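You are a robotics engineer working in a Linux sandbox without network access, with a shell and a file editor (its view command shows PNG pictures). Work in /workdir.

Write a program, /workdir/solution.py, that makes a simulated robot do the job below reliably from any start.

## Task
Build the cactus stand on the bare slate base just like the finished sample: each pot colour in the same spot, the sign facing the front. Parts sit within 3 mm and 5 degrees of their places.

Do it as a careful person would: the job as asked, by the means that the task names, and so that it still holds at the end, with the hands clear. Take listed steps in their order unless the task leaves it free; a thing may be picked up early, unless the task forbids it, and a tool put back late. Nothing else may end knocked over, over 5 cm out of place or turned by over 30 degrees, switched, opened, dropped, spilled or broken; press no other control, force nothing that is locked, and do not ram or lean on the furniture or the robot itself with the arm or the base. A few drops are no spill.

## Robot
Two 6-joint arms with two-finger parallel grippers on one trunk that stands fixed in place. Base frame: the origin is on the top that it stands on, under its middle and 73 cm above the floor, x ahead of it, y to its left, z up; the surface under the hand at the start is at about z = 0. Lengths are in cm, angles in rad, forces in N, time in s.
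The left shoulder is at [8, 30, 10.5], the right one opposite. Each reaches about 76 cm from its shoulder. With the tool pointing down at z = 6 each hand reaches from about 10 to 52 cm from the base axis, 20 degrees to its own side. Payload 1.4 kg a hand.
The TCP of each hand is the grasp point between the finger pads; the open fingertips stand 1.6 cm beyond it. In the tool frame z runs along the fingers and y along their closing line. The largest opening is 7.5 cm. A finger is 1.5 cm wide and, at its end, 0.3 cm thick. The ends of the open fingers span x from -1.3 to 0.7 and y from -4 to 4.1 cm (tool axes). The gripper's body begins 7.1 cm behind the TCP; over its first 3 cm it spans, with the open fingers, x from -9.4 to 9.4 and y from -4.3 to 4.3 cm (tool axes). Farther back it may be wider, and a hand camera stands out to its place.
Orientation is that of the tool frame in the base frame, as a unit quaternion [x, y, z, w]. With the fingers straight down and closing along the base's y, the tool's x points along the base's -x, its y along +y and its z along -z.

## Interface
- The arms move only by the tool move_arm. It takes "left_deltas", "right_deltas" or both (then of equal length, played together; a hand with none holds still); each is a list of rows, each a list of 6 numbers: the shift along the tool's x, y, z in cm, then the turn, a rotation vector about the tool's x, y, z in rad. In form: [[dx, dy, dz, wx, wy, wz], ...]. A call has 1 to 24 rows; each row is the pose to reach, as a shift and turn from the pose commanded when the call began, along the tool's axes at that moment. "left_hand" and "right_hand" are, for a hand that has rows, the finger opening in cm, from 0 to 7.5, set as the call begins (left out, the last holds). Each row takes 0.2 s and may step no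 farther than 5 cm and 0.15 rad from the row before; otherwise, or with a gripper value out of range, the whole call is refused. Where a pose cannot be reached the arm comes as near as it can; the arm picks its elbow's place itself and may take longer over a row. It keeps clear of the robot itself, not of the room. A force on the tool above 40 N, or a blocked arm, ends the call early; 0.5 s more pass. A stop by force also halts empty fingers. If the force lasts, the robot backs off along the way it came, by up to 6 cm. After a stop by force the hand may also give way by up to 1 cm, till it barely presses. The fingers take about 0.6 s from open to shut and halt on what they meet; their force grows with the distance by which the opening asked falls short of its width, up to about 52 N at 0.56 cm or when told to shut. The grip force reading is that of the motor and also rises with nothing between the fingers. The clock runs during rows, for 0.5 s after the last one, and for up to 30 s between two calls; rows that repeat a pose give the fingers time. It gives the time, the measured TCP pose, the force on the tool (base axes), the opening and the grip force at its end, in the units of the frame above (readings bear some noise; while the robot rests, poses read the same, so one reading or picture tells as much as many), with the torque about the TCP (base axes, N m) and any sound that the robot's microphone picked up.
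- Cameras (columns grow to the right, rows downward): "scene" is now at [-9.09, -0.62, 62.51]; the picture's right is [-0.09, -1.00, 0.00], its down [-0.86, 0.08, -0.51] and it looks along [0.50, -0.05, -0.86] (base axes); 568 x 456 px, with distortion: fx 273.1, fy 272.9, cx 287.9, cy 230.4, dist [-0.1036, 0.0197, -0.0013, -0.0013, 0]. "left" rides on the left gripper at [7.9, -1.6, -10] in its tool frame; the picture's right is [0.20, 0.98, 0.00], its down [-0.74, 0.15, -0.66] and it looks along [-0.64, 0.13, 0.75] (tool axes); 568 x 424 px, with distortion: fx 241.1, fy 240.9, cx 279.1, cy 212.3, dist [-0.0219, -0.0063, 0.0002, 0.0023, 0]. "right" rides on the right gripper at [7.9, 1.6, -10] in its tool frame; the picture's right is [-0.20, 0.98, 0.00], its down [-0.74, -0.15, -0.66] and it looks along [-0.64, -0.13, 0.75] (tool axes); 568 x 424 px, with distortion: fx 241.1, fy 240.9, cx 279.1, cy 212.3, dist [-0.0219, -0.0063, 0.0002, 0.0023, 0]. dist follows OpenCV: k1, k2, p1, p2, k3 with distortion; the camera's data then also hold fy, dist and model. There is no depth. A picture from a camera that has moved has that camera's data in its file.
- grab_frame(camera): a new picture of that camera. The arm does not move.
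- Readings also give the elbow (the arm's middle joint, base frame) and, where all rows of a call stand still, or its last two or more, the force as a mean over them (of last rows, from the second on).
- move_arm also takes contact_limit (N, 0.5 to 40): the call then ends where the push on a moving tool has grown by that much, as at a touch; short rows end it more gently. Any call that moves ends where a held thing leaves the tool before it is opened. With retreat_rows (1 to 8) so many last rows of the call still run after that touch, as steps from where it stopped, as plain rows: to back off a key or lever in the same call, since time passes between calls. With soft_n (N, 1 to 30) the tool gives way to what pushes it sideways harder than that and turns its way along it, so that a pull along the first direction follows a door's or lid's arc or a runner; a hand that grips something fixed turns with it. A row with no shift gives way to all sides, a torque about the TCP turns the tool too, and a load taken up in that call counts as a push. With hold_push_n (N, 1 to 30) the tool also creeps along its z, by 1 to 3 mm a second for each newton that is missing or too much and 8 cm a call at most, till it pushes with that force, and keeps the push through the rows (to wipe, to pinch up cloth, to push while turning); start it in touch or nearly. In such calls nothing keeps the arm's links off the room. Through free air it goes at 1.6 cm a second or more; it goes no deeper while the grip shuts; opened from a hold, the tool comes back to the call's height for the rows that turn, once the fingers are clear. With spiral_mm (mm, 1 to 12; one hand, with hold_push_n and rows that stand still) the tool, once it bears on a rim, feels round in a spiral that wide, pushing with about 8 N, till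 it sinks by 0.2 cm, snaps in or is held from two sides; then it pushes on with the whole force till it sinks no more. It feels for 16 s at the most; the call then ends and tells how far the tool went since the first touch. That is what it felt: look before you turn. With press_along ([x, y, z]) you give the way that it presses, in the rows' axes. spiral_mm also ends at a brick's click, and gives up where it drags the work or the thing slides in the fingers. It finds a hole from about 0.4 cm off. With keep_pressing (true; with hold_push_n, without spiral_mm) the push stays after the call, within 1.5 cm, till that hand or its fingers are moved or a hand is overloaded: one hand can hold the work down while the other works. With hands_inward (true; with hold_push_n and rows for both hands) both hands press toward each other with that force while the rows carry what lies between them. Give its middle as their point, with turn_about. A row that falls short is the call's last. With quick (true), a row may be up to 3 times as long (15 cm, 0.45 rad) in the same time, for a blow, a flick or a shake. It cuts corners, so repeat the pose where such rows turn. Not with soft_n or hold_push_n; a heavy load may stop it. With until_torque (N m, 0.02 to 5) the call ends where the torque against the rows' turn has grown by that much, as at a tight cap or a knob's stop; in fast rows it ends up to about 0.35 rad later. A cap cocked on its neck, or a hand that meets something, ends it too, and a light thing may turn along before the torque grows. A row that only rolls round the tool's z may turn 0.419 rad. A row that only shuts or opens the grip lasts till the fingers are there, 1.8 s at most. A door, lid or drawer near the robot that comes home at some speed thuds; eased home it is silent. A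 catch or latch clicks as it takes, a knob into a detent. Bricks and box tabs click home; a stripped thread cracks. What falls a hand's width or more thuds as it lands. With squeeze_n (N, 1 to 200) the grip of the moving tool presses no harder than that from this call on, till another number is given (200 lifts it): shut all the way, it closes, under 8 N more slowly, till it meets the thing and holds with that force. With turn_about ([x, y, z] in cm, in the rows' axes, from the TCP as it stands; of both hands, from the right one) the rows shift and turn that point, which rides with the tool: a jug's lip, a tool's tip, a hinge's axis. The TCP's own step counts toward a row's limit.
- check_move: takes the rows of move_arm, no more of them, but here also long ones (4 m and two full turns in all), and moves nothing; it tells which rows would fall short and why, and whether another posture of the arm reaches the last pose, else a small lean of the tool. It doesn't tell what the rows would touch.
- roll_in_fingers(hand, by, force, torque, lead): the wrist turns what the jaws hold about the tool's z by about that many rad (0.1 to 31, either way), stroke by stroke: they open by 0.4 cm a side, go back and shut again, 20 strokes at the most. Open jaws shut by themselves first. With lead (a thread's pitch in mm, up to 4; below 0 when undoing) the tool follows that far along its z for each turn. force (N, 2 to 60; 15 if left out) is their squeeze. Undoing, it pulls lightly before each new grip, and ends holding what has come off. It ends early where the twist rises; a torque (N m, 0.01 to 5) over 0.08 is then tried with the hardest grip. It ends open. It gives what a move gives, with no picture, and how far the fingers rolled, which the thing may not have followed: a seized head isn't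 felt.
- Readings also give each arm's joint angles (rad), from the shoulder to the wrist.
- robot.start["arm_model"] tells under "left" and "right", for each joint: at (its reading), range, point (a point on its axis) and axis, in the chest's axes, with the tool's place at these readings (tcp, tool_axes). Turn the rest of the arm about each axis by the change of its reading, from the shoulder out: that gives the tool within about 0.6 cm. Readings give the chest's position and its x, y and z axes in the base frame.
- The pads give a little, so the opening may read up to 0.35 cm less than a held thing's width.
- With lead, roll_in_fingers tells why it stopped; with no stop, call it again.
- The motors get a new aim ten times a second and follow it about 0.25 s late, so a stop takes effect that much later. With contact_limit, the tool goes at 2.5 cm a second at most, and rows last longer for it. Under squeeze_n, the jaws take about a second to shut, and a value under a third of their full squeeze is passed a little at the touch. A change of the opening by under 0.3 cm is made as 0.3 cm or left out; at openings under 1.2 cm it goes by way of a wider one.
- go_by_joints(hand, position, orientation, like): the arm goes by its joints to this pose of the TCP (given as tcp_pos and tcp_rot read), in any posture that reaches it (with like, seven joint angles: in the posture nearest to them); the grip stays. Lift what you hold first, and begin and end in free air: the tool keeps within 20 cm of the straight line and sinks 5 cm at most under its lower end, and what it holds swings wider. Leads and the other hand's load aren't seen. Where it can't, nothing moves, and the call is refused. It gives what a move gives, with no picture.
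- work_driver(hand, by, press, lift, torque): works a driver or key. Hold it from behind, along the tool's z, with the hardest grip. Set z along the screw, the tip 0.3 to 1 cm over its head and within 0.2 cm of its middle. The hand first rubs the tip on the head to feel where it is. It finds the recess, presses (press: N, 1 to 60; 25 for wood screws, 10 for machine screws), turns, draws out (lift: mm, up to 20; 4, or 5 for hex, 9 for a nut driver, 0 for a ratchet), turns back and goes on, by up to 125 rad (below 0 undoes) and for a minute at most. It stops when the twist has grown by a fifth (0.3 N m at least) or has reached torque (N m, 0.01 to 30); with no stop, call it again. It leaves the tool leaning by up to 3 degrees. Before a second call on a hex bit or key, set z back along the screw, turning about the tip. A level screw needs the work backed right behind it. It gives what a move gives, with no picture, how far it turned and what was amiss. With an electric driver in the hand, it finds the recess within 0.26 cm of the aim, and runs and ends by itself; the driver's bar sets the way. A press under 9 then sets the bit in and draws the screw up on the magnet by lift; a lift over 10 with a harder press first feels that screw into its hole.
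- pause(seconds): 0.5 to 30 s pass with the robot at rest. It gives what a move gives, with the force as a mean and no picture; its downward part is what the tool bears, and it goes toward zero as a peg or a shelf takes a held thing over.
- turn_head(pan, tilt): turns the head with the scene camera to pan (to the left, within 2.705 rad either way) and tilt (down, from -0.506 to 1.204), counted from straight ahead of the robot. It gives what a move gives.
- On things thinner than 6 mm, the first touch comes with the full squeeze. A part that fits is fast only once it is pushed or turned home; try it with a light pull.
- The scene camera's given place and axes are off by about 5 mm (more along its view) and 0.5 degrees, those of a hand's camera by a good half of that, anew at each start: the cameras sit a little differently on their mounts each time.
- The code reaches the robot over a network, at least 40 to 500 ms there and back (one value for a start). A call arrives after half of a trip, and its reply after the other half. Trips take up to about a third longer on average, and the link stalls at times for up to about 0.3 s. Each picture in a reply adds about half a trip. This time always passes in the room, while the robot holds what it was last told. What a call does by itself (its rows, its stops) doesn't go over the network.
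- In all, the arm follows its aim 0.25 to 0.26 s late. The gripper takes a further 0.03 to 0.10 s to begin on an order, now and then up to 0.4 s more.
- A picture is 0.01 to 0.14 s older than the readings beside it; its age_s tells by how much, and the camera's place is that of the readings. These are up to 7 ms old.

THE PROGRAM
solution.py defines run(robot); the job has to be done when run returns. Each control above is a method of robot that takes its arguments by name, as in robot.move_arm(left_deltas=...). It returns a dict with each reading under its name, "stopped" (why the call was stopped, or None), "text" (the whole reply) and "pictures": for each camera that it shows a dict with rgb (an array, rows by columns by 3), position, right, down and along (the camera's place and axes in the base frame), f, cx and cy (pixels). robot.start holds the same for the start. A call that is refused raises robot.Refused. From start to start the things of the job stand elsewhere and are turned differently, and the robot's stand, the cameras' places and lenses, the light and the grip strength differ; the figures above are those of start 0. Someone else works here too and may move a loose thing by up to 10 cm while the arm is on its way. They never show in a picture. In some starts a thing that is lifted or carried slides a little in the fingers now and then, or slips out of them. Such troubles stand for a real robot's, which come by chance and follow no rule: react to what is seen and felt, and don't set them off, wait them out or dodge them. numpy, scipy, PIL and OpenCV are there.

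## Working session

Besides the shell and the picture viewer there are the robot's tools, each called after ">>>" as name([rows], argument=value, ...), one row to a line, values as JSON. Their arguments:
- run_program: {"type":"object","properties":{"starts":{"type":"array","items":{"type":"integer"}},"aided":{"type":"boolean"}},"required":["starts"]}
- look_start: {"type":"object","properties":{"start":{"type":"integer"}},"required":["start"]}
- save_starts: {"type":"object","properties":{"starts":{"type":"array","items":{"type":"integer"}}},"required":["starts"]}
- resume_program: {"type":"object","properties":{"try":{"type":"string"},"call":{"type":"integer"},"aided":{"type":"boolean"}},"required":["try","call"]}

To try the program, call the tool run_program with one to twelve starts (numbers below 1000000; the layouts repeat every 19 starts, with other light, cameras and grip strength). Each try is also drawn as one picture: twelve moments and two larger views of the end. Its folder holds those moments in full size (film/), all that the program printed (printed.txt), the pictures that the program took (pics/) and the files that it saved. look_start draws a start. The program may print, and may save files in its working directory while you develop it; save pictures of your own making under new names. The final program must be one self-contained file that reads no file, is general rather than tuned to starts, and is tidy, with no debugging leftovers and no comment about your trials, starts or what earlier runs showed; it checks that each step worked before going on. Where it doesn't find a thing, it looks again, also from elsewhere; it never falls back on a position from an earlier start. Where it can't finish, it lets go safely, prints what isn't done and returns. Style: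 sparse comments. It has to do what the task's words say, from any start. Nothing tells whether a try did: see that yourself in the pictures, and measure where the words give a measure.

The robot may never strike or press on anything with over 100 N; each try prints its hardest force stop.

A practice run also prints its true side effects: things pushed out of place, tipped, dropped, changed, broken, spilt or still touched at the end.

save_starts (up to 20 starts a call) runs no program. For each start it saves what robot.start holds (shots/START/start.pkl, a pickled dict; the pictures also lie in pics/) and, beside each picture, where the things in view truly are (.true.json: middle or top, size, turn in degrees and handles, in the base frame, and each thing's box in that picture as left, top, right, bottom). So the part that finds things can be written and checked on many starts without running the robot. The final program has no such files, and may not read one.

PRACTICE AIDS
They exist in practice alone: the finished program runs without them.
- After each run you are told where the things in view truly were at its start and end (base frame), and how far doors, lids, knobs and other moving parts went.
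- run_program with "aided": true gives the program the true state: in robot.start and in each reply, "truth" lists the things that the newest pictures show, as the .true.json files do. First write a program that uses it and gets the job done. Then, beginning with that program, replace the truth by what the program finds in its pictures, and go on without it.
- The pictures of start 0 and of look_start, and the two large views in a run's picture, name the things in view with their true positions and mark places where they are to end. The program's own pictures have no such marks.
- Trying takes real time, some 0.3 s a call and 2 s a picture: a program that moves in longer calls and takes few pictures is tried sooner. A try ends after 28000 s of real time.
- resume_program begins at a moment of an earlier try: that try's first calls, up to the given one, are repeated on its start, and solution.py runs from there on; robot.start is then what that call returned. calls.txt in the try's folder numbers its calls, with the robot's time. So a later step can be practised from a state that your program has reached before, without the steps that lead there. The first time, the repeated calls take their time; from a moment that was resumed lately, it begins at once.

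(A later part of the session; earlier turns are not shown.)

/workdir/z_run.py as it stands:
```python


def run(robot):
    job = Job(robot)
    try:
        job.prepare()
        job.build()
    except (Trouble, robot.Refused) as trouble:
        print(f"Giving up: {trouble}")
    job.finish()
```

>>> run_program(starts=[138,134,137,142,143,145,149,151,152,157,163,169])

```text
start 138: the program ran to its end; ended at 884 s after 689 calls; force stops 0; side effects: none; picture: runs/038_start138/film.png
truly, at the start (base frame, cm): bare slate base middle [29.6, -11.2, 0.8], turned -90.0 degrees; stepped side panel middle [44.8, 9.5, 7.2], turned -90.0 degrees; stepped side panel middle [44.8, 4.5, 7.2], turned -90.0 degrees; plant shelf board middle [9.1, -7.2, 0.4], turned -81.0 degrees; plant shelf board middle [24.2, 5.8, 0.4], turned -73.0 degrees; plant shelf board middle [33.9, 5.7, 0.4], turned -104.0 degrees; red-potted cactus middle [18.2, -17.7, 1.5], turned -25.0 degrees; pink-potted cactus middle [13.0, -20.6, 2.3], turned -91.0 degrees; yellow-potted cactus middle [30.5, -22.2, 1.7], turned -7.0 degrees; blue-potted cactus middle [22.7, -30.4, 1.5], turned -25.0 degrees; black-potted cactus middle [36.2, -22.0, 2.3], turned -61.0 degrees; white-potted cactus middle [35.3, -28.1, 2.0], turned -46.0 degrees; little shop sign middle [41.5, -7.5, 1.7], turned -90.0 degrees; white eaves frame middle [42.3, 25.5, 0.4], turned -90.0 degrees; gold finial middle [41.6, 35.5, 1.3], turned 90.0 degrees; finished sample stand middle [48.0, -27.3, 7.5], turned -106.0 degrees
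truly, at the end (base frame, cm): bare slate base middle [29.6, -11.2, 0.8], turned -90.0 degrees; stepped side panel middle [30.2, -5.4, 7.5], turned -90.0 degrees; stepped side panel middle [30.2, -17.0, 7.5], turned -90.0 degrees; plant shelf board middle [26.2, -11.2, 4.0], turned -90.0 degrees; plant shelf board middle [32.6, -11.1, 8.8], turned -90.0 degrees; plant shelf board middle [29.5, -11.2, 6.4], turned -90.0 degrees; red-potted cactus middle [29.4, -13.6, 7.8], turned -38.0 degrees; pink-potted cactus middle [32.6, -8.8, 11.0], turned -127.0 degrees; yellow-potted cactus middle [26.2, -13.6, 5.6], turned 17.0 degrees; blue-potted cactus middle [26.2, -8.8, 5.4], turned 15.0 degrees; black-potted cactus middle [32.6, -13.6, 11.0], turned -147.0 degrees; white-potted cactus middle [29.5, -8.8, 8.3], turned -48.0 degrees; little shop sign middle [35.0, -11.2, 13.6], turned -90.0 degrees; green cactus kit middle [24.3, -43.0, 0.9], turned -88.0 degrees; orange crate kit middle [32.3, -43.0, 0.9], turned -88.0 degrees; brick plinth middle [29.5, 42.0, 1.0], turned -90.0 degrees
truly, parts that move: brown mailer left lid wing turns from 90 (shut) to 0 (open) degrees: 0 at the start, 0 to 0 on the way, 0 at the end; brown mailer left inner wall turns from 90 (shut) to 0 (open) degrees: 0 at the start, 0 to 0 on the way, 0 at the end
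top left pot: the left arm stopped: it fell short
The stand is built.
wall 1706 cpu 204 {'go_by_joints': (3, 3), 'check_move': (178, 164), 'move_arm': (316, 680), 'turn_head': (5, 4), 'grab_frame': (187, 307)}

start 134: the program ran to its end; ended at 951 s after 745 calls; force stops 0; side effects: none; picture: runs/038_start134/film.png
truly, at the start (base frame, cm): bare slate base middle [27.7, -10.4, 0.8], turned -101.0 degrees; stepped side panel middle [44.8, 9.5, 7.2], turned -90.0 degrees; stepped side panel middle [44.8, 4.5, 7.2], turned -90.0 degrees; plant shelf board middle [12.4, 6.2, 0.4], turned 10.0 degrees; plant shelf board middle [24.4, 11.6, 0.4], turned -76.0 degrees; plant shelf board middle [31.7, 10.4, 0.4], turned -97.0 degrees; red-potted cactus middle [20.8, -22.6, 1.5], turned 57.0 degrees; pink-potted cactus middle [16.3, -24.0, 2.3], turned -92.0 degrees; yellow-potted cactus middle [32.7, -24.0, 1.7], turned -102.0 degrees; blue-potted cactus middle [20.7, -31.4, 1.5], turned -52.0 degrees; black-potted cactus middle [41.2, -21.0, 2.3], turned -38.0 degrees; white-potted cactus middle [40.2, -31.6, 2.0], turned 68.0 degrees; little shop sign middle [41.5, -7.5, 1.7], turned -90.0 degrees; white eaves frame middle [42.3, 25.5, 0.4], turned -90.0 degrees; gold finial middle [41.6, 35.5, 1.3], turned 90.0 degrees; glazed roof middle [27.3, 26.0, 3.2], turned -90.0 degrees
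truly, at the end (base frame, cm): bare slate base middle [27.7, -10.4, 0.8], turned -101.0 degrees; stepped side panel middle [29.3, -4.8, 7.5], turned -100.0 degrees; stepped side panel middle [27.2, -16.2, 7.5], turned -101.0 degrees; plant shelf board middle [27.5, -10.4, 6.4], turned 80.0 degrees; plant shelf board middle [30.7, -10.9, 8.8], turned -100.0 degrees; plant shelf board middle [24.4, -9.8, 4.0], turned -100.0 degrees; red-potted cactus middle [27.1, -12.8, 7.8], turned 49.0 degrees; pink-potted cactus middle [31.2, -8.6, 11.0], turned -35.0 degrees; yellow-potted cactus middle [23.9, -12.2, 5.6], turned -124.0 degrees; blue-potted cactus middle [24.8, -7.4, 5.4], turned -114.0 degrees; black-potted cactus middle [30.2, -13.3, 11.0], turned -63.0 degrees; white-potted cactus middle [27.9, -8.0, 8.3], turned 62.0 degrees; little shop sign middle [33.0, -11.4, 13.6], turned -100.0 degrees; green cactus kit middle [24.3, -43.0, 0.9], turned -88.0 degrees; orange crate kit middle [32.3, -43.0, 0.9], turned -88.0 degrees; brick plinth middle [29.5, 42.0, 1.0], turned -90.0 degrees
truly, parts that move: brown mailer left lid wing turns from 90 (shut) to 0 (open) degrees: 0 at the start, 0 to 0 on the way, 0 at the end; brown mailer left inner wall turns from 90 (shut) to 0 (open) degrees: 0 at the start, 0 to 0 on the way, 0 at the end
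The stand is built.
wall 1810 cpu 196 {'go_by_joints': (2, 1), 'check_move': (170, 169), 'move_arm': (378, 798), 'turn_head': (3, 2), 'grab_frame': (192, 335)}

start 137: the program ran to its end; ended at 934 s after 673 calls; force stops 0; side effects: none; picture: runs/038_start137/film.png
truly, at the start (base frame, cm): bare slate base middle [28.7, -5.8, 0.8], turned -101.0 degrees; stepped side panel middle [44.8, 14.5, 7.2], turned -90.0 degrees; stepped side panel middle [44.8, 9.5, 7.2], turned -90.0 degrees; plant shelf board middle [15.7, -2.6, 0.4], turned 83.0 degrees; plant shelf board middle [28.4, 16.8, 0.4], turned -101.0 degrees; plant shelf board middle [35.5, 12.1, 0.4], turned -94.0 degrees; red-potted cactus middle [33.7, -19.3, 1.5], turned -86.0 degrees; pink-potted cactus middle [18.4, -21.1, 2.3], turned 81.0 degrees; yellow-potted cactus middle [17.8, -15.5, 1.7], turned -66.0 degrees; blue-potted cactus middle [27.4, -26.9, 1.5], turned -85.0 degrees; black-potted cactus middle [39.4, -13.9, 2.3], turned -38.0 degrees; white-potted cactus middle [46.8, -15.1, 2.0], turned -51.0 degrees; little shop sign middle [41.5, -2.5, 1.7], turned -90.0 degrees; white eaves frame middle [42.3, 30.5, 0.4], turned -90.0 degrees; finished sample stand middle [47.4, -30.9, 7.5], turned -95.0 degrees; gold finial middle [41.6, 40.5, 1.3], turned 90.0 degrees
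truly, at the end (base frame, cm): bare slate base middle [28.7, -5.8, 0.8], turned -101.0 degrees; stepped side panel middle [30.4, -0.2, 7.5], turned -101.0 degrees; stepped side panel middle [28.2, -11.6, 7.5], turned -101.0 degrees; plant shelf board middle [31.7, -6.4, 8.8], turned 79.0 degrees; plant shelf board middle [25.4, -5.2, 4.0], turned -101.0 degrees; plant shelf board middle [28.6, -5.8, 6.4], turned -101.0 degrees; red-potted cactus middle [28.1, -8.2, 7.8], turned -117.0 degrees; pink-potted cactus middle [32.1, -4.0, 11.0], turned 74.0 degrees; yellow-potted cactus middle [24.9, -7.5, 5.6], turned -96.0 degrees; blue-potted cactus middle [25.8, -2.8, 5.4], turned -84.0 degrees; black-potted cactus middle [31.3, -8.7, 11.0], turned -105.0 degrees; white-potted cactus middle [29.1, -3.4, 8.3], turned -70.0 degrees; little shop sign middle [34.0, -6.8, 13.6], turned -101.0 degrees; brick plinth middle [29.5, 47.0, 1.0], turned -90.0 degrees; brown mailer left lid wing middle [28.3, -55.5, 0.2], turned to 0.0 degrees (shut 90.0, open 0.0); brown mailer left back ear middle [19.5, -54.5, 0.2], turned to 0.0 degrees (shut 90.0, open 0.0)
truly, parts that move: brown mailer left lid wing turns from 90 (shut) to 0 (open) degrees: 0 at the start, 0 to 0 on the way, 0 at the end; brown mailer left back ear turns from 90 (shut) to 0 (open) degrees: 0 at the start, 0 to 0 on the way, 0 at the end; brown mailer left inner wall turns from 90 (shut) to 0 (open) degrees: 0 at the start, 0 to 0 on the way, 0 at the end
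middle left pot: the pot 9 isn't where it was
The stand is built.
wall 1760 cpu 195 {'go_by_joints': (2, 1), 'check_move': (166, 184), 'move_arm': (314, 710), 'turn_head': (4, 3), 'grab_frame': (187, 331)}

start 142: the program ran to its end; ended at 830 s after 685 calls; force stops 0; side effects: none; picture: runs/038_start142/film.png
truly, at the start (base frame, cm): bare slate base middle [29.5, -7.9, 0.8], turned -81.0 degrees; stepped side panel middle [44.8, 9.5, 7.2], turned -90.0 degrees; stepped side panel middle [44.8, 4.5, 7.2], turned -90.0 degrees; plant shelf board middle [13.4, 10.2, 0.4], turned -111.0 degrees; plant shelf board middle [24.0, 11.1, 0.4], turned -63.0 degrees; plant shelf board middle [13.9, -14.9, 0.4], turned 146.0 degrees; red-potted cactus middle [20.0, -23.1, 1.5], turned 122.0 degrees; pink-potted cactus middle [19.5, -31.6, 2.3], turned -64.0 degrees; yellow-potted cactus middle [27.0, -19.3, 1.7], turned -56.0 degrees; blue-potted cactus middle [36.9, -27.8, 1.5], turned -81.0 degrees; black-potted cactus middle [35.9, -23.6, 2.3], turned -62.0 degrees; white-potted cactus middle [27.5, -34.5, 2.0], turned -29.0 degrees; little shop sign middle [41.5, -7.5, 1.7], turned -90.0 degrees; white eaves frame middle [42.3, 25.5, 0.4], turned -90.0 degrees; gold finial middle [41.6, 35.5, 1.3], turned 90.0 degrees; finished sample stand middle [49.2, -32.7, 7.5], turned -71.0 degrees
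truly, at the end (base frame, cm): bare slate base middle [29.5, -7.9, 0.8], turned -81.0 degrees; stepped side panel middle [29.2, -2.1, 7.5], turned -81.0 degrees; stepped side panel middle [31.0, -13.5, 7.5], turned -81.0 degrees; plant shelf board middle [29.3, -7.9, 6.4], turned -81.0 degrees; plant shelf board middle [32.5, -7.4, 8.8], turned -81.0 degrees; plant shelf board middle [26.2, -8.4, 4.0], turned 99.0 degrees; red-potted cactus middle [29.7, -10.2, 7.8], turned 145.0 degrees; pink-potted cactus middle [32.1, -5.1, 11.0], turned -130.0 degrees; yellow-potted cactus middle [26.5, -10.8, 5.6], turned -74.0 degrees; blue-potted cactus middle [25.8, -6.1, 5.4], turned -76.0 degrees; black-potted cactus middle [32.8, -9.8, 11.0], turned -55.0 degrees; white-potted cactus middle [29.0, -5.6, 8.3], turned 12.0 degrees; little shop sign middle [34.8, -7.0, 13.6], turned -81.0 degrees; green cactus kit middle [24.3, -43.0, 0.9], turned -88.0 degrees; orange crate kit middle [32.3, -43.0, 0.9], turned -88.0 degrees; brick plinth middle [29.5, 42.0, 1.0], turned -90.0 degrees
truly, parts that move: brown mailer left lid wing turns from 90 (shut) to 0 (open) degrees: 0 at the start, 0 to 0 on the way, 0 at the end; brown mailer left inner wall turns from 90 (shut) to 0 (open) degrees: 0 at the start, 0 to 0 on the way, 0 at the end
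Trying again: the rack can't be found
The stand is built.
wall 1696 cpu 214 {'go_by_joints': (2, 1), 'check_move': (161, 154), 'move_arm': (322, 679), 'turn_head': (8, 14), 'grab_frame': (192, 289)}

start 143: the program ran to its end; ended at 930 s after 697 calls; force stops 0; side effects: none; picture: runs/038_start143/film.png
truly, at the start (base frame, cm): bare slate base middle [29.6, -8.3, 0.8], turned -84.0 degrees; stepped side panel middle [44.8, 9.5, 7.2], turned -90.0 degrees; stepped side panel middle [44.8, 4.5, 7.2], turned -90.0 degrees; plant shelf board middle [10.5, -14.9, 0.4], turned 119.0 degrees; plant shelf board middle [13.8, -2.3, 0.4], turned -3.0 degrees; plant shelf board middle [24.1, 8.6, 0.4], turned 79.0 degrees; red-potted cactus middle [24.2, -22.6, 1.5], turned 85.0 degrees; pink-potted cactus middle [18.0, -17.5, 2.3], turned -78.0 degrees; yellow-potted cactus middle [29.2, -19.7, 1.7], turned -74.0 degrees; blue-potted cactus middle [32.5, -31.0, 1.5], turned -100.0 degrees; black-potted cactus middle [35.0, -20.9, 2.3], turned 148.0 degrees; white-potted cactus middle [24.7, -31.4, 2.0], turned -54.0 degrees; little shop sign middle [41.5, -7.5, 1.7], turned -90.0 degrees; white eaves frame middle [42.3, 25.5, 0.4], turned -90.0 degrees; gold finial middle [41.6, 35.5, 1.3], turned 90.0 degrees; finished sample stand middle [50.8, -32.8, 7.5], turned -122.0 degrees
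truly, at the end (base frame, cm): bare slate base middle [29.6, -8.3, 0.8], turned -84.0 degrees; stepped side panel middle [29.6, -2.5, 7.5], turned -84.0 degrees; stepped side panel middle [30.8, -14.0, 7.5], turned -84.0 degrees; plant shelf board middle [26.3, -8.7, 4.0], turned 96.0 degrees; plant shelf board middle [32.7, -8.0, 8.8], turned -84.0 degrees; plant shelf board middle [29.5, -8.4, 6.4], turned 96.0 degrees; red-potted cactus middle [29.7, -10.8, 7.8], turned 99.0 degrees; pink-potted cactus middle [32.4, -5.6, 11.0], turned -87.0 degrees; yellow-potted cactus middle [26.5, -11.1, 5.6], turned -94.0 degrees; blue-potted cactus middle [26.1, -6.3, 5.4], turned -93.0 degrees; black-potted cactus middle [32.8, -10.5, 11.0], turned 150.0 degrees; white-potted cactus middle [29.2, -6.0, 8.3], turned -12.0 degrees; little shop sign middle [35.0, -7.8, 13.6], turned -84.0 degrees; green cactus kit middle [24.3, -43.0, 0.9], turned -88.0 degrees; brick plinth middle [29.5, 42.0, 1.0], turned -90.0 degrees; orange crate kit middle [32.3, -43.0, 0.9], turned -88.0 degrees
truly, parts that move: brown mailer left lid wing turns from 90 (shut) to 0 (open) degrees: 0 at the start, 0 to 0 on the way, 0 at the end; brown mailer left inner wall turns from 90 (shut) to 0 (open) degrees: 0 at the start, 0 to 0 on the way, 0 at the end; brown mailer left wall top turns from 90 (shut) to 0 (open) degrees: 0 at the start, 0 to 0 on the way, 0 at the end
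The stand is built.
wall 1718 cpu 189 {'go_by_joints': (2, 1), 'check_move': (167, 162), 'move_arm': (336, 710), 'turn_head': (3, 2), 'grab_frame': (189, 333)}

start 145: the program ran to its end; ended at 945 s after 714 calls; force stops 0; side effects: none; picture: runs/038_start145/film.png
truly, at the start (base frame, cm): bare slate base middle [30.6, -10.1, 0.8], turned -91.0 degrees; stepped side panel middle [44.8, 9.5, 7.2], turned -90.0 degrees; stepped side panel middle [44.8, 4.5, 7.2], turned -90.0 degrees; plant shelf board middle [13.4, 0.7, 0.4], turned 24.0 degrees; plant shelf board middle [25.9, 11.3, 0.4], turned -75.0 degrees; plant shelf board middle [35.2, 6.8, 0.4], turned -85.0 degrees; red-potted cactus middle [10.8, -12.5, 1.5], turned -93.0 degrees; pink-potted cactus middle [16.9, -19.2, 2.3], turned -62.0 degrees; yellow-potted cactus middle [17.3, -11.0, 1.7], turned -79.0 degrees; blue-potted cactus middle [23.3, -31.5, 1.5], turned -80.0 degrees; black-potted cactus middle [42.0, -18.5, 2.3], turned -29.0 degrees; white-potted cactus middle [47.5, -17.4, 2.0], turned -74.0 degrees; little shop sign middle [41.5, -7.5, 1.7], turned -90.0 degrees; white eaves frame middle [42.3, 25.5, 0.4], turned -90.0 degrees; gold finial middle [41.6, 35.5, 1.3], turned 90.0 degrees; finished sample stand middle [48.3, -30.3, 7.5], turned -77.0 degrees
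truly, at the end (base frame, cm): bare slate base middle [30.7, -10.1, 0.8], turned -91.0 degrees; stepped side panel middle [31.4, -4.3, 7.5], turned -91.0 degrees; stepped side panel middle [31.2, -15.9, 7.5], turned -91.0 degrees; plant shelf board middle [30.5, -10.0, 6.4], turned 89.0 degrees; plant shelf board middle [33.7, -10.1, 8.8], turned -91.0 degrees; plant shelf board middle [27.4, -10.0, 4.0], turned -91.0 degrees; red-potted cactus middle [30.4, -12.4, 7.8], turned -140.0 degrees; pink-potted cactus middle [33.7, -7.7, 11.0], turned -67.0 degrees; yellow-potted cactus middle [27.3, -12.4, 5.6], turned -128.0 degrees; blue-potted cactus middle [27.4, -7.6, 5.4], turned -49.0 degrees; black-potted cactus middle [33.7, -12.5, 11.0], turned -67.0 degrees; white-potted cactus middle [30.6, -7.7, 8.3], turned -102.0 degrees; little shop sign middle [36.0, -10.1, 13.6], turned -91.0 degrees; green cactus kit middle [24.3, -43.0, 0.9], turned -88.0 degrees; orange crate kit middle [32.3, -43.0, 0.9], turned -88.0 degrees; brick plinth middle [29.5, 42.0, 1.0], turned -90.0 degrees
truly, parts that move: brown mailer left lid wing turns from 90 (shut) to 0 (open) degrees: 0 at the start, 0 to 0 on the way, 0 at the end; brown mailer left inner wall turns from 90 (shut) to 0 (open) degrees: 0 at the start, 0 to 0 on the way, 0 at the end
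middle board: the board 4 isn't where it was
The stand is built.
wall 1813 cpu 219 {'go_by_joints': (2, 1), 'check_move': (169, 173), 'move_arm': (348, 733), 'turn_head': (4, 3), 'grab_frame': (191, 326)}

start 149: the program ran to its end; ended at 908 s after 664 calls; force stops 0; side effects: none; picture: runs/038_start149/film.png
truly, at the start (base frame, cm): bare slate base middle [29.0, -16.0, 0.8], turned -99.0 degrees; stepped side panel middle [44.8, 4.5, 7.2], turned -90.0 degrees; stepped side panel middle [44.8, -0.5, 7.2], turned -90.0 degrees; plant shelf board middle [12.5, 2.6, 0.4], turned -66.0 degrees; plant shelf board middle [23.2, 4.3, 0.4], turned -98.0 degrees; plant shelf board middle [36.1, 4.4, 0.4], turned -90.0 degrees; red-potted cactus middle [13.4, -16.8, 1.5], turned -145.0 degrees; yellow-potted cactus middle [17.3, -23.2, 1.7], turned -51.0 degrees; blue-potted cactus middle [27.5, -33.9, 1.5], turned -74.0 degrees; black-potted cactus middle [33.3, -29.1, 2.3], turned -49.0 degrees; white-potted cactus middle [33.4, -33.6, 2.0], turned 132.0 degrees; little shop sign middle [41.5, -12.5, 1.7], turned -90.0 degrees; gold finial middle [41.6, 30.5, 1.3], turned 90.0 degrees; seedling trough middle [41.3, 37.3, 1.1], turned -90.0 degrees; little potting table middle [47.3, 37.3, 2.5], turned -90.0 degrees; white eaves frame middle [42.3, 20.5, 0.4], turned -90.0 degrees
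truly, at the end (base frame, cm): bare slate base middle [29.0, -16.0, 0.8], turned -99.0 degrees; stepped side panel middle [30.5, -10.4, 7.5], turned -99.0 degrees; stepped side panel middle [28.7, -21.8, 7.5], turned -99.0 degrees; plant shelf board middle [32.0, -16.5, 8.8], turned -99.0 degrees; plant shelf board middle [28.8, -16.0, 6.4], turned -99.0 degrees; plant shelf board middle [25.7, -15.5, 4.0], turned -99.0 degrees; red-potted cactus middle [28.4, -18.4, 7.8], turned -172.0 degrees; pink-potted cactus middle [32.3, -14.1, 11.0], turned -46.0 degrees; yellow-potted cactus middle [25.3, -17.9, 5.6], turned -10.0 degrees; blue-potted cactus middle [26.0, -13.1, 5.4], turned -52.0 degrees; black-potted cactus middle [31.6, -18.9, 11.0], turned -47.0 degrees; white-potted cactus middle [29.1, -13.6, 8.3], turned 132.0 degrees; little shop sign middle [34.3, -16.9, 13.6], turned -99.0 degrees; green cactus kit middle [24.3, -48.0, 0.9], turned -88.0 degrees; orange crate kit middle [32.3, -48.0, 0.9], turned -88.0 degrees; brick plinth middle [29.5, 37.0, 1.0], turned -90.0 degrees
truly, parts that move: brown mailer left back ear turns from 90 (shut) to 0 (open) degrees: 0 at the start, 0 to 0 on the way, 0 at the end; brown mailer left lid wing turns from 90 (shut) to 0 (open) degrees: 0 at the start, 0 to 0 on the way, 0 at the end; brown mailer left inner wall turns from 90 (shut) to 0 (open) degrees: 0 at the start, 0 to 0 on the way, 0 at the end
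The stand is built.
wall 1718 cpu 192 {'go_by_joints': (2, 1), 'check_move': (161, 171), 'move_arm': (311, 690), 'turn_head': (3, 2), 'grab_frame': (187, 331)}

start 151: the program ran to its end; ended at 854 s after 694 calls; force stops 0; side effects: none; picture: runs/038_start151/film.png
truly, at the start (base frame, cm): bare slate base middle [30.3, -8.9, 0.8], turned -88.0 degrees; stepped side panel middle [44.8, 9.5, 7.2], turned -90.0 degrees; stepped side panel middle [44.8, 4.5, 7.2], turned -90.0 degrees; plant shelf board middle [20.3, 12.1, 0.4], turned 40.0 degrees; plant shelf board middle [12.5, -2.0, 0.4], turned -123.0 degrees; plant shelf board middle [32.5, 8.1, 0.4], turned -98.0 degrees; red-potted cactus middle [22.9, -27.6, 1.5], turned -56.0 degrees; pink-potted cactus middle [13.8, -19.9, 2.3], turned -94.0 degrees; yellow-potted cactus middle [23.3, -23.0, 1.7], turned -146.0 degrees; blue-potted cactus middle [22.8, -31.9, 1.5], turned -94.0 degrees; black-potted cactus middle [20.4, -16.9, 2.3], turned 47.0 degrees; white-potted cactus middle [33.5, -29.7, 2.0], turned -49.0 degrees; little shop sign middle [41.5, -7.5, 1.7], turned -90.0 degrees; white eaves frame middle [42.3, 25.5, 0.4], turned -90.0 degrees; finished sample stand middle [46.1, -25.6, 7.5], turned -83.0 degrees; gold finial middle [41.6, 35.5, 1.3], turned 90.0 degrees
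truly, at the end (base frame, cm): bare slate base middle [30.3, -8.9, 0.8], turned -88.0 degrees; stepped side panel middle [30.7, -3.1, 7.5], turned -88.0 degrees; stepped side panel middle [31.1, -14.7, 7.5], turned -88.0 degrees; plant shelf board middle [33.3, -8.8, 8.8], turned 92.0 degrees; plant shelf board middle [26.9, -9.0, 4.0], turned -88.0 degrees; plant shelf board middle [30.1, -8.9, 6.4], turned -88.0 degrees; red-potted cactus middle [30.1, -11.4, 7.8], turned -112.0 degrees; pink-potted cactus middle [33.1, -6.4, 11.0], turned -79.0 degrees; yellow-potted cactus middle [26.9, -11.4, 5.6], turned -145.0 degrees; blue-potted cactus middle [26.7, -6.7, 5.4], turned -54.0 degrees; black-potted cactus middle [33.3, -11.2, 11.0], turned 29.0 degrees; white-potted cactus middle [30.0, -6.5, 8.3], turned -48.0 degrees; little shop sign middle [35.7, -8.7, 13.6], turned -88.0 degrees; green cactus kit middle [24.3, -43.0, 0.9], turned -88.0 degrees; brick plinth middle [29.5, 42.0, 1.0], turned -90.0 degrees; orange crate kit middle [32.3, -43.0, 0.9], turned -88.0 degrees
truly, parts that move: brown mailer left lid wing turns from 90 (shut) to 0 (open) degrees: 0 at the start, 0 to 0 on the way, 0 at the end
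The stand is built.
wall 1639 cpu 178 {'go_by_joints': (2, 1), 'check_move': (163, 155), 'move_arm': (337, 689), 'turn_head': (3, 2), 'grab_frame': (189, 307)}

start 152: the program ran to its end; ended at 1020 s after 744 calls; force stops 0; side effects: none; picture: runs/038_start152/film.png
truly, at the start (base frame, cm): bare slate base middle [25.5, -10.6, 0.8], turned -88.0 degrees; stepped side panel middle [44.8, 9.5, 7.2], turned -90.0 degrees; stepped side panel middle [44.8, 4.5, 7.2], turned -90.0 degrees; plant shelf board middle [8.3, -7.2, 0.4], turned 98.0 degrees; plant shelf board middle [26.4, 5.5, 0.4], turned -59.0 degrees; plant shelf board middle [34.9, 7.5, 0.4], turned -84.0 degrees; red-potted cactus middle [19.4, -23.7, 1.5], turned -116.0 degrees; pink-potted cactus middle [15.0, -17.7, 2.3], turned -87.0 degrees; yellow-potted cactus middle [28.0, -26.0, 1.7], turned -133.0 degrees; blue-potted cactus middle [30.2, -30.9, 1.5], turned -61.0 degrees; black-potted cactus middle [37.3, -18.5, 2.3], turned -165.0 degrees; white-potted cactus middle [35.6, -27.3, 2.0], turned -75.0 degrees; little shop sign middle [41.5, -7.5, 1.7], turned -90.0 degrees; white eaves frame middle [42.3, 25.5, 0.4], turned -90.0 degrees; gold finial middle [41.6, 35.5, 1.3], turned 90.0 degrees; glazed roof middle [27.3, 26.0, 3.2], turned -90.0 degrees
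truly, at the end (base frame, cm): bare slate base middle [25.5, -10.6, 0.8], turned -88.0 degrees; stepped side panel middle [25.9, -4.8, 7.5], turned -88.0 degrees; stepped side panel middle [26.3, -16.4, 7.5], turned -88.0 degrees; plant shelf board middle [28.5, -10.5, 8.8], turned -88.0 degrees; plant shelf board middle [25.3, -10.6, 6.4], turned -88.0 degrees; plant shelf board middle [22.1, -10.8, 4.0], turned -88.0 degrees; red-potted cactus middle [25.3, -13.1, 7.8], turned -77.0 degrees; pink-potted cactus middle [28.5, -8.1, 11.0], turned -107.0 degrees; yellow-potted cactus middle [22.2, -13.2, 5.6], turned -130.0 degrees; blue-potted cactus middle [22.0, -8.4, 5.4], turned -56.0 degrees; black-potted cactus middle [28.6, -12.9, 11.0], turned 156.0 degrees; white-potted cactus middle [25.3, -8.2, 8.3], turned -78.0 degrees; little shop sign middle [30.9, -10.4, 13.6], turned -88.0 degrees; green cactus kit middle [24.3, -43.0, 0.9], turned -88.0 degrees; brick plinth middle [29.5, 42.0, 1.0], turned -90.0 degrees; orange crate kit middle [32.3, -43.0, 0.9], turned -88.0 degrees
truly, parts that move: brown mailer left lid wing turns from 90 (shut) to 0 (open) degrees: 0 at the start, 0 to 0 on the way, 0 at the end
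The stand is built.
wall 2040 cpu 313 {'go_by_joints': (2, 1), 'check_move': (207, 238), 'move_arm': (336, 733), 'turn_head': (3, 2), 'grab_frame': (196, 332)}

start 157: the program ran to its end; ended at 1113 s after 782 calls; force stops 0; side effects: none; picture: runs/038_start157/film.png
truly, at the start (base frame, cm): bare slate base middle [29.6, -11.2, 0.8], turned -90.0 degrees; stepped side panel middle [44.8, 9.5, 7.2], turned -90.0 degrees; stepped side panel middle [44.8, 4.5, 7.2], turned -90.0 degrees; plant shelf board middle [9.1, -7.2, 0.4], turned -81.0 degrees; plant shelf board middle [24.2, 5.8, 0.4], turned -73.0 degrees; plant shelf board middle [33.9, 5.7, 0.4], turned -104.0 degrees; red-potted cactus middle [18.2, -17.7, 1.5], turned -25.0 degrees; pink-potted cactus middle [13.0, -20.6, 2.3], turned -91.0 degrees; yellow-potted cactus middle [30.5, -22.2, 1.7], turned -7.0 degrees; blue-potted cactus middle [22.7, -30.4, 1.5], turned -25.0 degrees; black-potted cactus middle [36.2, -22.0, 2.3], turned -61.0 degrees; white-potted cactus middle [35.3, -28.1, 2.0], turned -46.0 degrees; little shop sign middle [41.5, -7.5, 1.7], turned -90.0 degrees; white eaves frame middle [42.3, 25.5, 0.4], turned -90.0 degrees; gold finial middle [41.6, 35.5, 1.3], turned 90.0 degrees; finished sample stand middle [48.0, -27.3, 7.5], turned -106.0 degrees
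truly, at the end (base frame, cm): bare slate base middle [29.6, -11.2, 0.8], turned -90.0 degrees; stepped side panel middle [30.2, -5.4, 7.5], turned -90.0 degrees; stepped side panel middle [30.3, -17.0, 7.5], turned -90.0 degrees; plant shelf board middle [26.3, -11.2, 4.0], turned -90.0 degrees; plant shelf board middle [32.7, -11.1, 8.8], turned -90.0 degrees; plant shelf board middle [29.5, -11.2, 6.4], turned -90.0 degrees; red-potted cactus middle [29.5, -13.6, 7.8], turned -39.0 degrees; pink-potted cactus middle [32.7, -8.8, 11.0], turned 52.0 degrees; yellow-potted cactus middle [26.3, -13.6, 5.6], turned -64.0 degrees; blue-potted cactus middle [26.3, -8.8, 5.4], turned 16.0 degrees; black-potted cactus middle [32.8, -13.5, 11.0], turned -145.0 degrees; white-potted cactus middle [29.6, -8.8, 8.3], turned -50.0 degrees; little shop sign middle [35.1, -11.1, 13.6], turned -90.0 degrees; green cactus kit middle [24.3, -43.0, 0.9], turned -88.0 degrees; orange crate kit middle [32.3, -43.0, 0.9], turned -88.0 degrees; brick plinth middle [29.5, 42.0, 1.0], turned -90.0 degrees
truly, parts that move: brown mailer left lid wing turns from 90 (shut) to 0 (open) degrees: 0 at the start, 0 to 0 on the way, 0 at the end; brown mailer left inner wall turns from 90 (shut) to 0 (open) degrees: 0 at the start, 0 to 0 on the way, 0 at the end
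The stand is built.
wall 1924 cpu 198 {'go_by_joints': (2, 1), 'check_move': (173, 187), 'move_arm': (408, 876), 'turn_head': (3, 3), 'grab_frame': (196, 354)}

start 163: the program ran to its end; ended at 1141 s after 747 calls; force stops 0; side effects: none; picture: runs/038_start163/film.png
truly, at the start (base frame, cm): bare slate base middle [31.5, -10.8, 0.8], turned -84.0 degrees; stepped side panel middle [44.8, 9.5, 7.2], turned -90.0 degrees; stepped side panel middle [44.8, 4.5, 7.2], turned -90.0 degrees; plant shelf board middle [25.7, 6.2, 0.4], turned 61.0 degrees; plant shelf board middle [35.0, 9.6, 0.4], turned 94.0 degrees; plant shelf board middle [12.7, -2.7, 0.4], turned 127.0 degrees; red-potted cactus middle [12.5, -14.1, 1.5], turned 113.0 degrees; pink-potted cactus middle [14.0, -27.1, 2.3], turned -71.0 degrees; yellow-potted cactus middle [17.0, -22.7, 1.7], turned -82.0 degrees; blue-potted cactus middle [41.9, -22.9, 1.5], turned -78.0 degrees; black-potted cactus middle [43.1, -18.7, 2.3], turned -22.0 degrees; white-potted cactus middle [23.2, -30.6, 2.0], turned -6.0 degrees; little shop sign middle [41.5, -7.5, 1.7], turned -90.0 degrees; white eaves frame middle [42.3, 25.5, 0.4], turned -90.0 degrees; gold finial middle [41.6, 35.5, 1.3], turned 90.0 degrees; finished sample stand middle [46.0, -36.2, 7.5], turned -109.0 degrees
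truly, at the end (base frame, cm): bare slate base middle [31.5, -10.8, 0.8], turned -84.0 degrees; stepped side panel middle [31.5, -4.9, 7.5], turned -84.0 degrees; stepped side panel middle [32.6, -16.5, 7.5], turned -84.0 degrees; plant shelf board middle [34.5, -10.5, 8.8], turned 96.0 degrees; plant shelf board middle [31.3, -10.8, 6.4], turned 96.0 degrees; plant shelf board middle [28.1, -11.1, 4.0], turned 96.0 degrees; red-potted cactus middle [31.5, -13.2, 7.8], turned 86.0 degrees; pink-potted cactus middle [34.2, -8.1, 11.0], turned -48.0 degrees; yellow-potted cactus middle [28.3, -13.5, 5.6], turned 172.0 degrees; blue-potted cactus middle [27.8, -8.7, 5.4], turned -84.0 degrees; black-potted cactus middle [34.6, -12.8, 11.0], turned -62.0 degrees; white-potted cactus middle [31.0, -8.4, 8.3], turned 40.0 degrees; little shop sign middle [36.8, -10.2, 13.6], turned -85.0 degrees; green cactus kit middle [24.3, -43.0, 0.9], turned -88.0 degrees; brick plinth middle [29.5, 42.0, 1.0], turned -90.0 degrees; orange crate kit middle [32.3, -43.0, 0.9], turned -88.0 degrees
truly, parts that move: brown mailer left lid wing turns from 90 (shut) to 0 (open) degrees: 0 at the start, 0 to 0 on the way, 0 at the end
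The stand is built.
wall 2173 cpu 270 {'go_by_joints': (2, 2), 'check_move': (182, 239), 'move_arm': (357, 892), 'turn_head': (3, 2), 'grab_frame': (203, 382)}

start 169: the program ran to its end; ended at 993 s after 758 calls; force stops 0; side effects: none; picture: runs/038_start169/film.png
truly, at the start (base frame, cm): bare slate base middle [27.8, -20.9, 0.8], turned -94.0 degrees; stepped side panel middle [44.8, -0.5, 7.2], turned -90.0 degrees; stepped side panel middle [44.8, -5.5, 7.2], turned -90.0 degrees; plant shelf board middle [9.9, 0.0, 0.4], turned 109.0 degrees; plant shelf board middle [26.8, 0.5, 0.4], turned -114.0 degrees; plant shelf board middle [34.4, -1.9, 0.4], turned -87.0 degrees; red-potted cactus middle [15.7, -25.6, 1.5], turned -109.0 degrees; yellow-potted cactus middle [26.9, -33.9, 1.7], turned -88.0 degrees; blue-potted cactus middle [33.2, -38.6, 1.5], turned 2.0 degrees; black-potted cactus middle [33.7, -32.9, 2.3], turned -49.0 degrees; white-potted cactus middle [30.3, -43.3, 2.0], turned -33.0 degrees; little shop sign middle [41.5, -17.5, 1.7], turned -90.0 degrees; seedling trough middle [41.3, 32.3, 1.1], turned -90.0 degrees; little potting table middle [47.3, 32.3, 2.5], turned -90.0 degrees; gold finial middle [41.6, 25.5, 1.3], turned 90.0 degrees; finished sample stand middle [46.8, -34.1, 7.5], turned -82.0 degrees
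truly, at the end (base frame, cm): bare slate base middle [27.8, -20.9, 0.8], turned -94.0 degrees; stepped side panel middle [28.7, -15.1, 7.5], turned -94.0 degrees; stepped side panel middle [28.0, -26.7, 7.5], turned -94.0 degrees; plant shelf board middle [24.4, -20.7, 4.0], turned 86.0 degrees; plant shelf board middle [30.8, -21.1, 8.8], turned -94.0 degrees; plant shelf board middle [27.6, -20.9, 6.4], turned -94.0 degrees; red-potted cactus middle [27.4, -23.2, 7.8], turned -37.0 degrees; pink-potted cactus middle [30.9, -18.7, 11.0], turned 99.0 degrees; yellow-potted cactus middle [24.2, -23.1, 5.6], turned -62.0 degrees; blue-potted cactus middle [24.5, -18.3, 5.4], turned 15.0 degrees; black-potted cactus middle [30.6, -23.5, 11.0], turned -68.0 degrees; white-potted cactus middle [27.7, -18.5, 8.3], turned -9.0 degrees; little shop sign middle [33.2, -21.2, 13.6], turned -93.0 degrees; green cactus kit middle [24.3, -53.0, 0.9], turned -88.0 degrees; orange crate kit middle [32.3, -53.0, 0.9], turned -88.0 degrees; teal-tubbed agave middle [41.3, 40.5, 2.3], turned -90.0 degrees
truly, parts that move: brown mailer left inner wall turns from 90 (shut) to 0 (open) degrees: 0 at the start, 0 to 0 on the way, 0 at the end; brown mailer left back ear turns from 90 (shut) to 0 (open) degrees: 0 at the start, 0 to 0 on the way, 0 at the end
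The stand is built.
wall 2079 cpu 294 {'go_by_joints': (2, 1), 'check_move': (181, 197), 'move_arm': (360, 794), 'turn_head': (7, 9), 'grab_frame': (208, 360)}
```

```bash
cd /workdir && cat fin.py && cat chk.py && ls runs | tail -20
```

```text
import glob,re,sys,py_compile
s=''.join(open(f).read() for f in sorted(glob.glob('/workdir/src/[a-z]_*.py')))+open('/workdir/z_run.py').read()
s=re.sub(r'\n\n#DEBUG>.*?#<DEBUG\n','',s,flags=re.S)
s=''.join(l for l in s.splitlines(True) if '#DEBUG' not in l)
s=re.sub(r'\n\n\n(?=    )','\n\n',s)
out=sys.argv[1] if len(sys.argv)>1 else '/workdir/solution.py'
open(out,'w').write(s); py_compile.compile(out,doraise=True)
import sys,numpy as np
# line: start bx by turn  then x y pairs: panelL panelR  low mid top  red pink yellow blue black white  sign
N=[(.6,5.8),(.6,-5.8),(-3.33,0),(-.13,0),(3.07,0),(-.13,-2.4),(3.07,2.4),(-3.33,-2.4),(-3.33,2.4),(3.07,-2.4),(-.13,2.4),(5.4,0)]
for l in sys.stdin:
    v=list(map(float,l.split()))
    if not v: continue
    P=np.array(v[4:]).reshape(-1,2); n=np.array(N[-len(P):])
    def off(a):
        a=np.radians(a+90); return np.linalg.norm((P-v[1:3])@np.array([[np.cos(a),-np.sin(a)],[np.sin(a),np.cos(a)]])-n,axis=1)
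    print(int(v[0]),off(v[3]).round(2))
037_start139
037_start140
037_start141
037_start144
037_start146
037_start147
037_start148
037_start150
038_start134
038_start137
038_start138
038_start142
038_start143
038_start145
038_start149
038_start151
038_start152
038_start157
038_start163
038_start169
```

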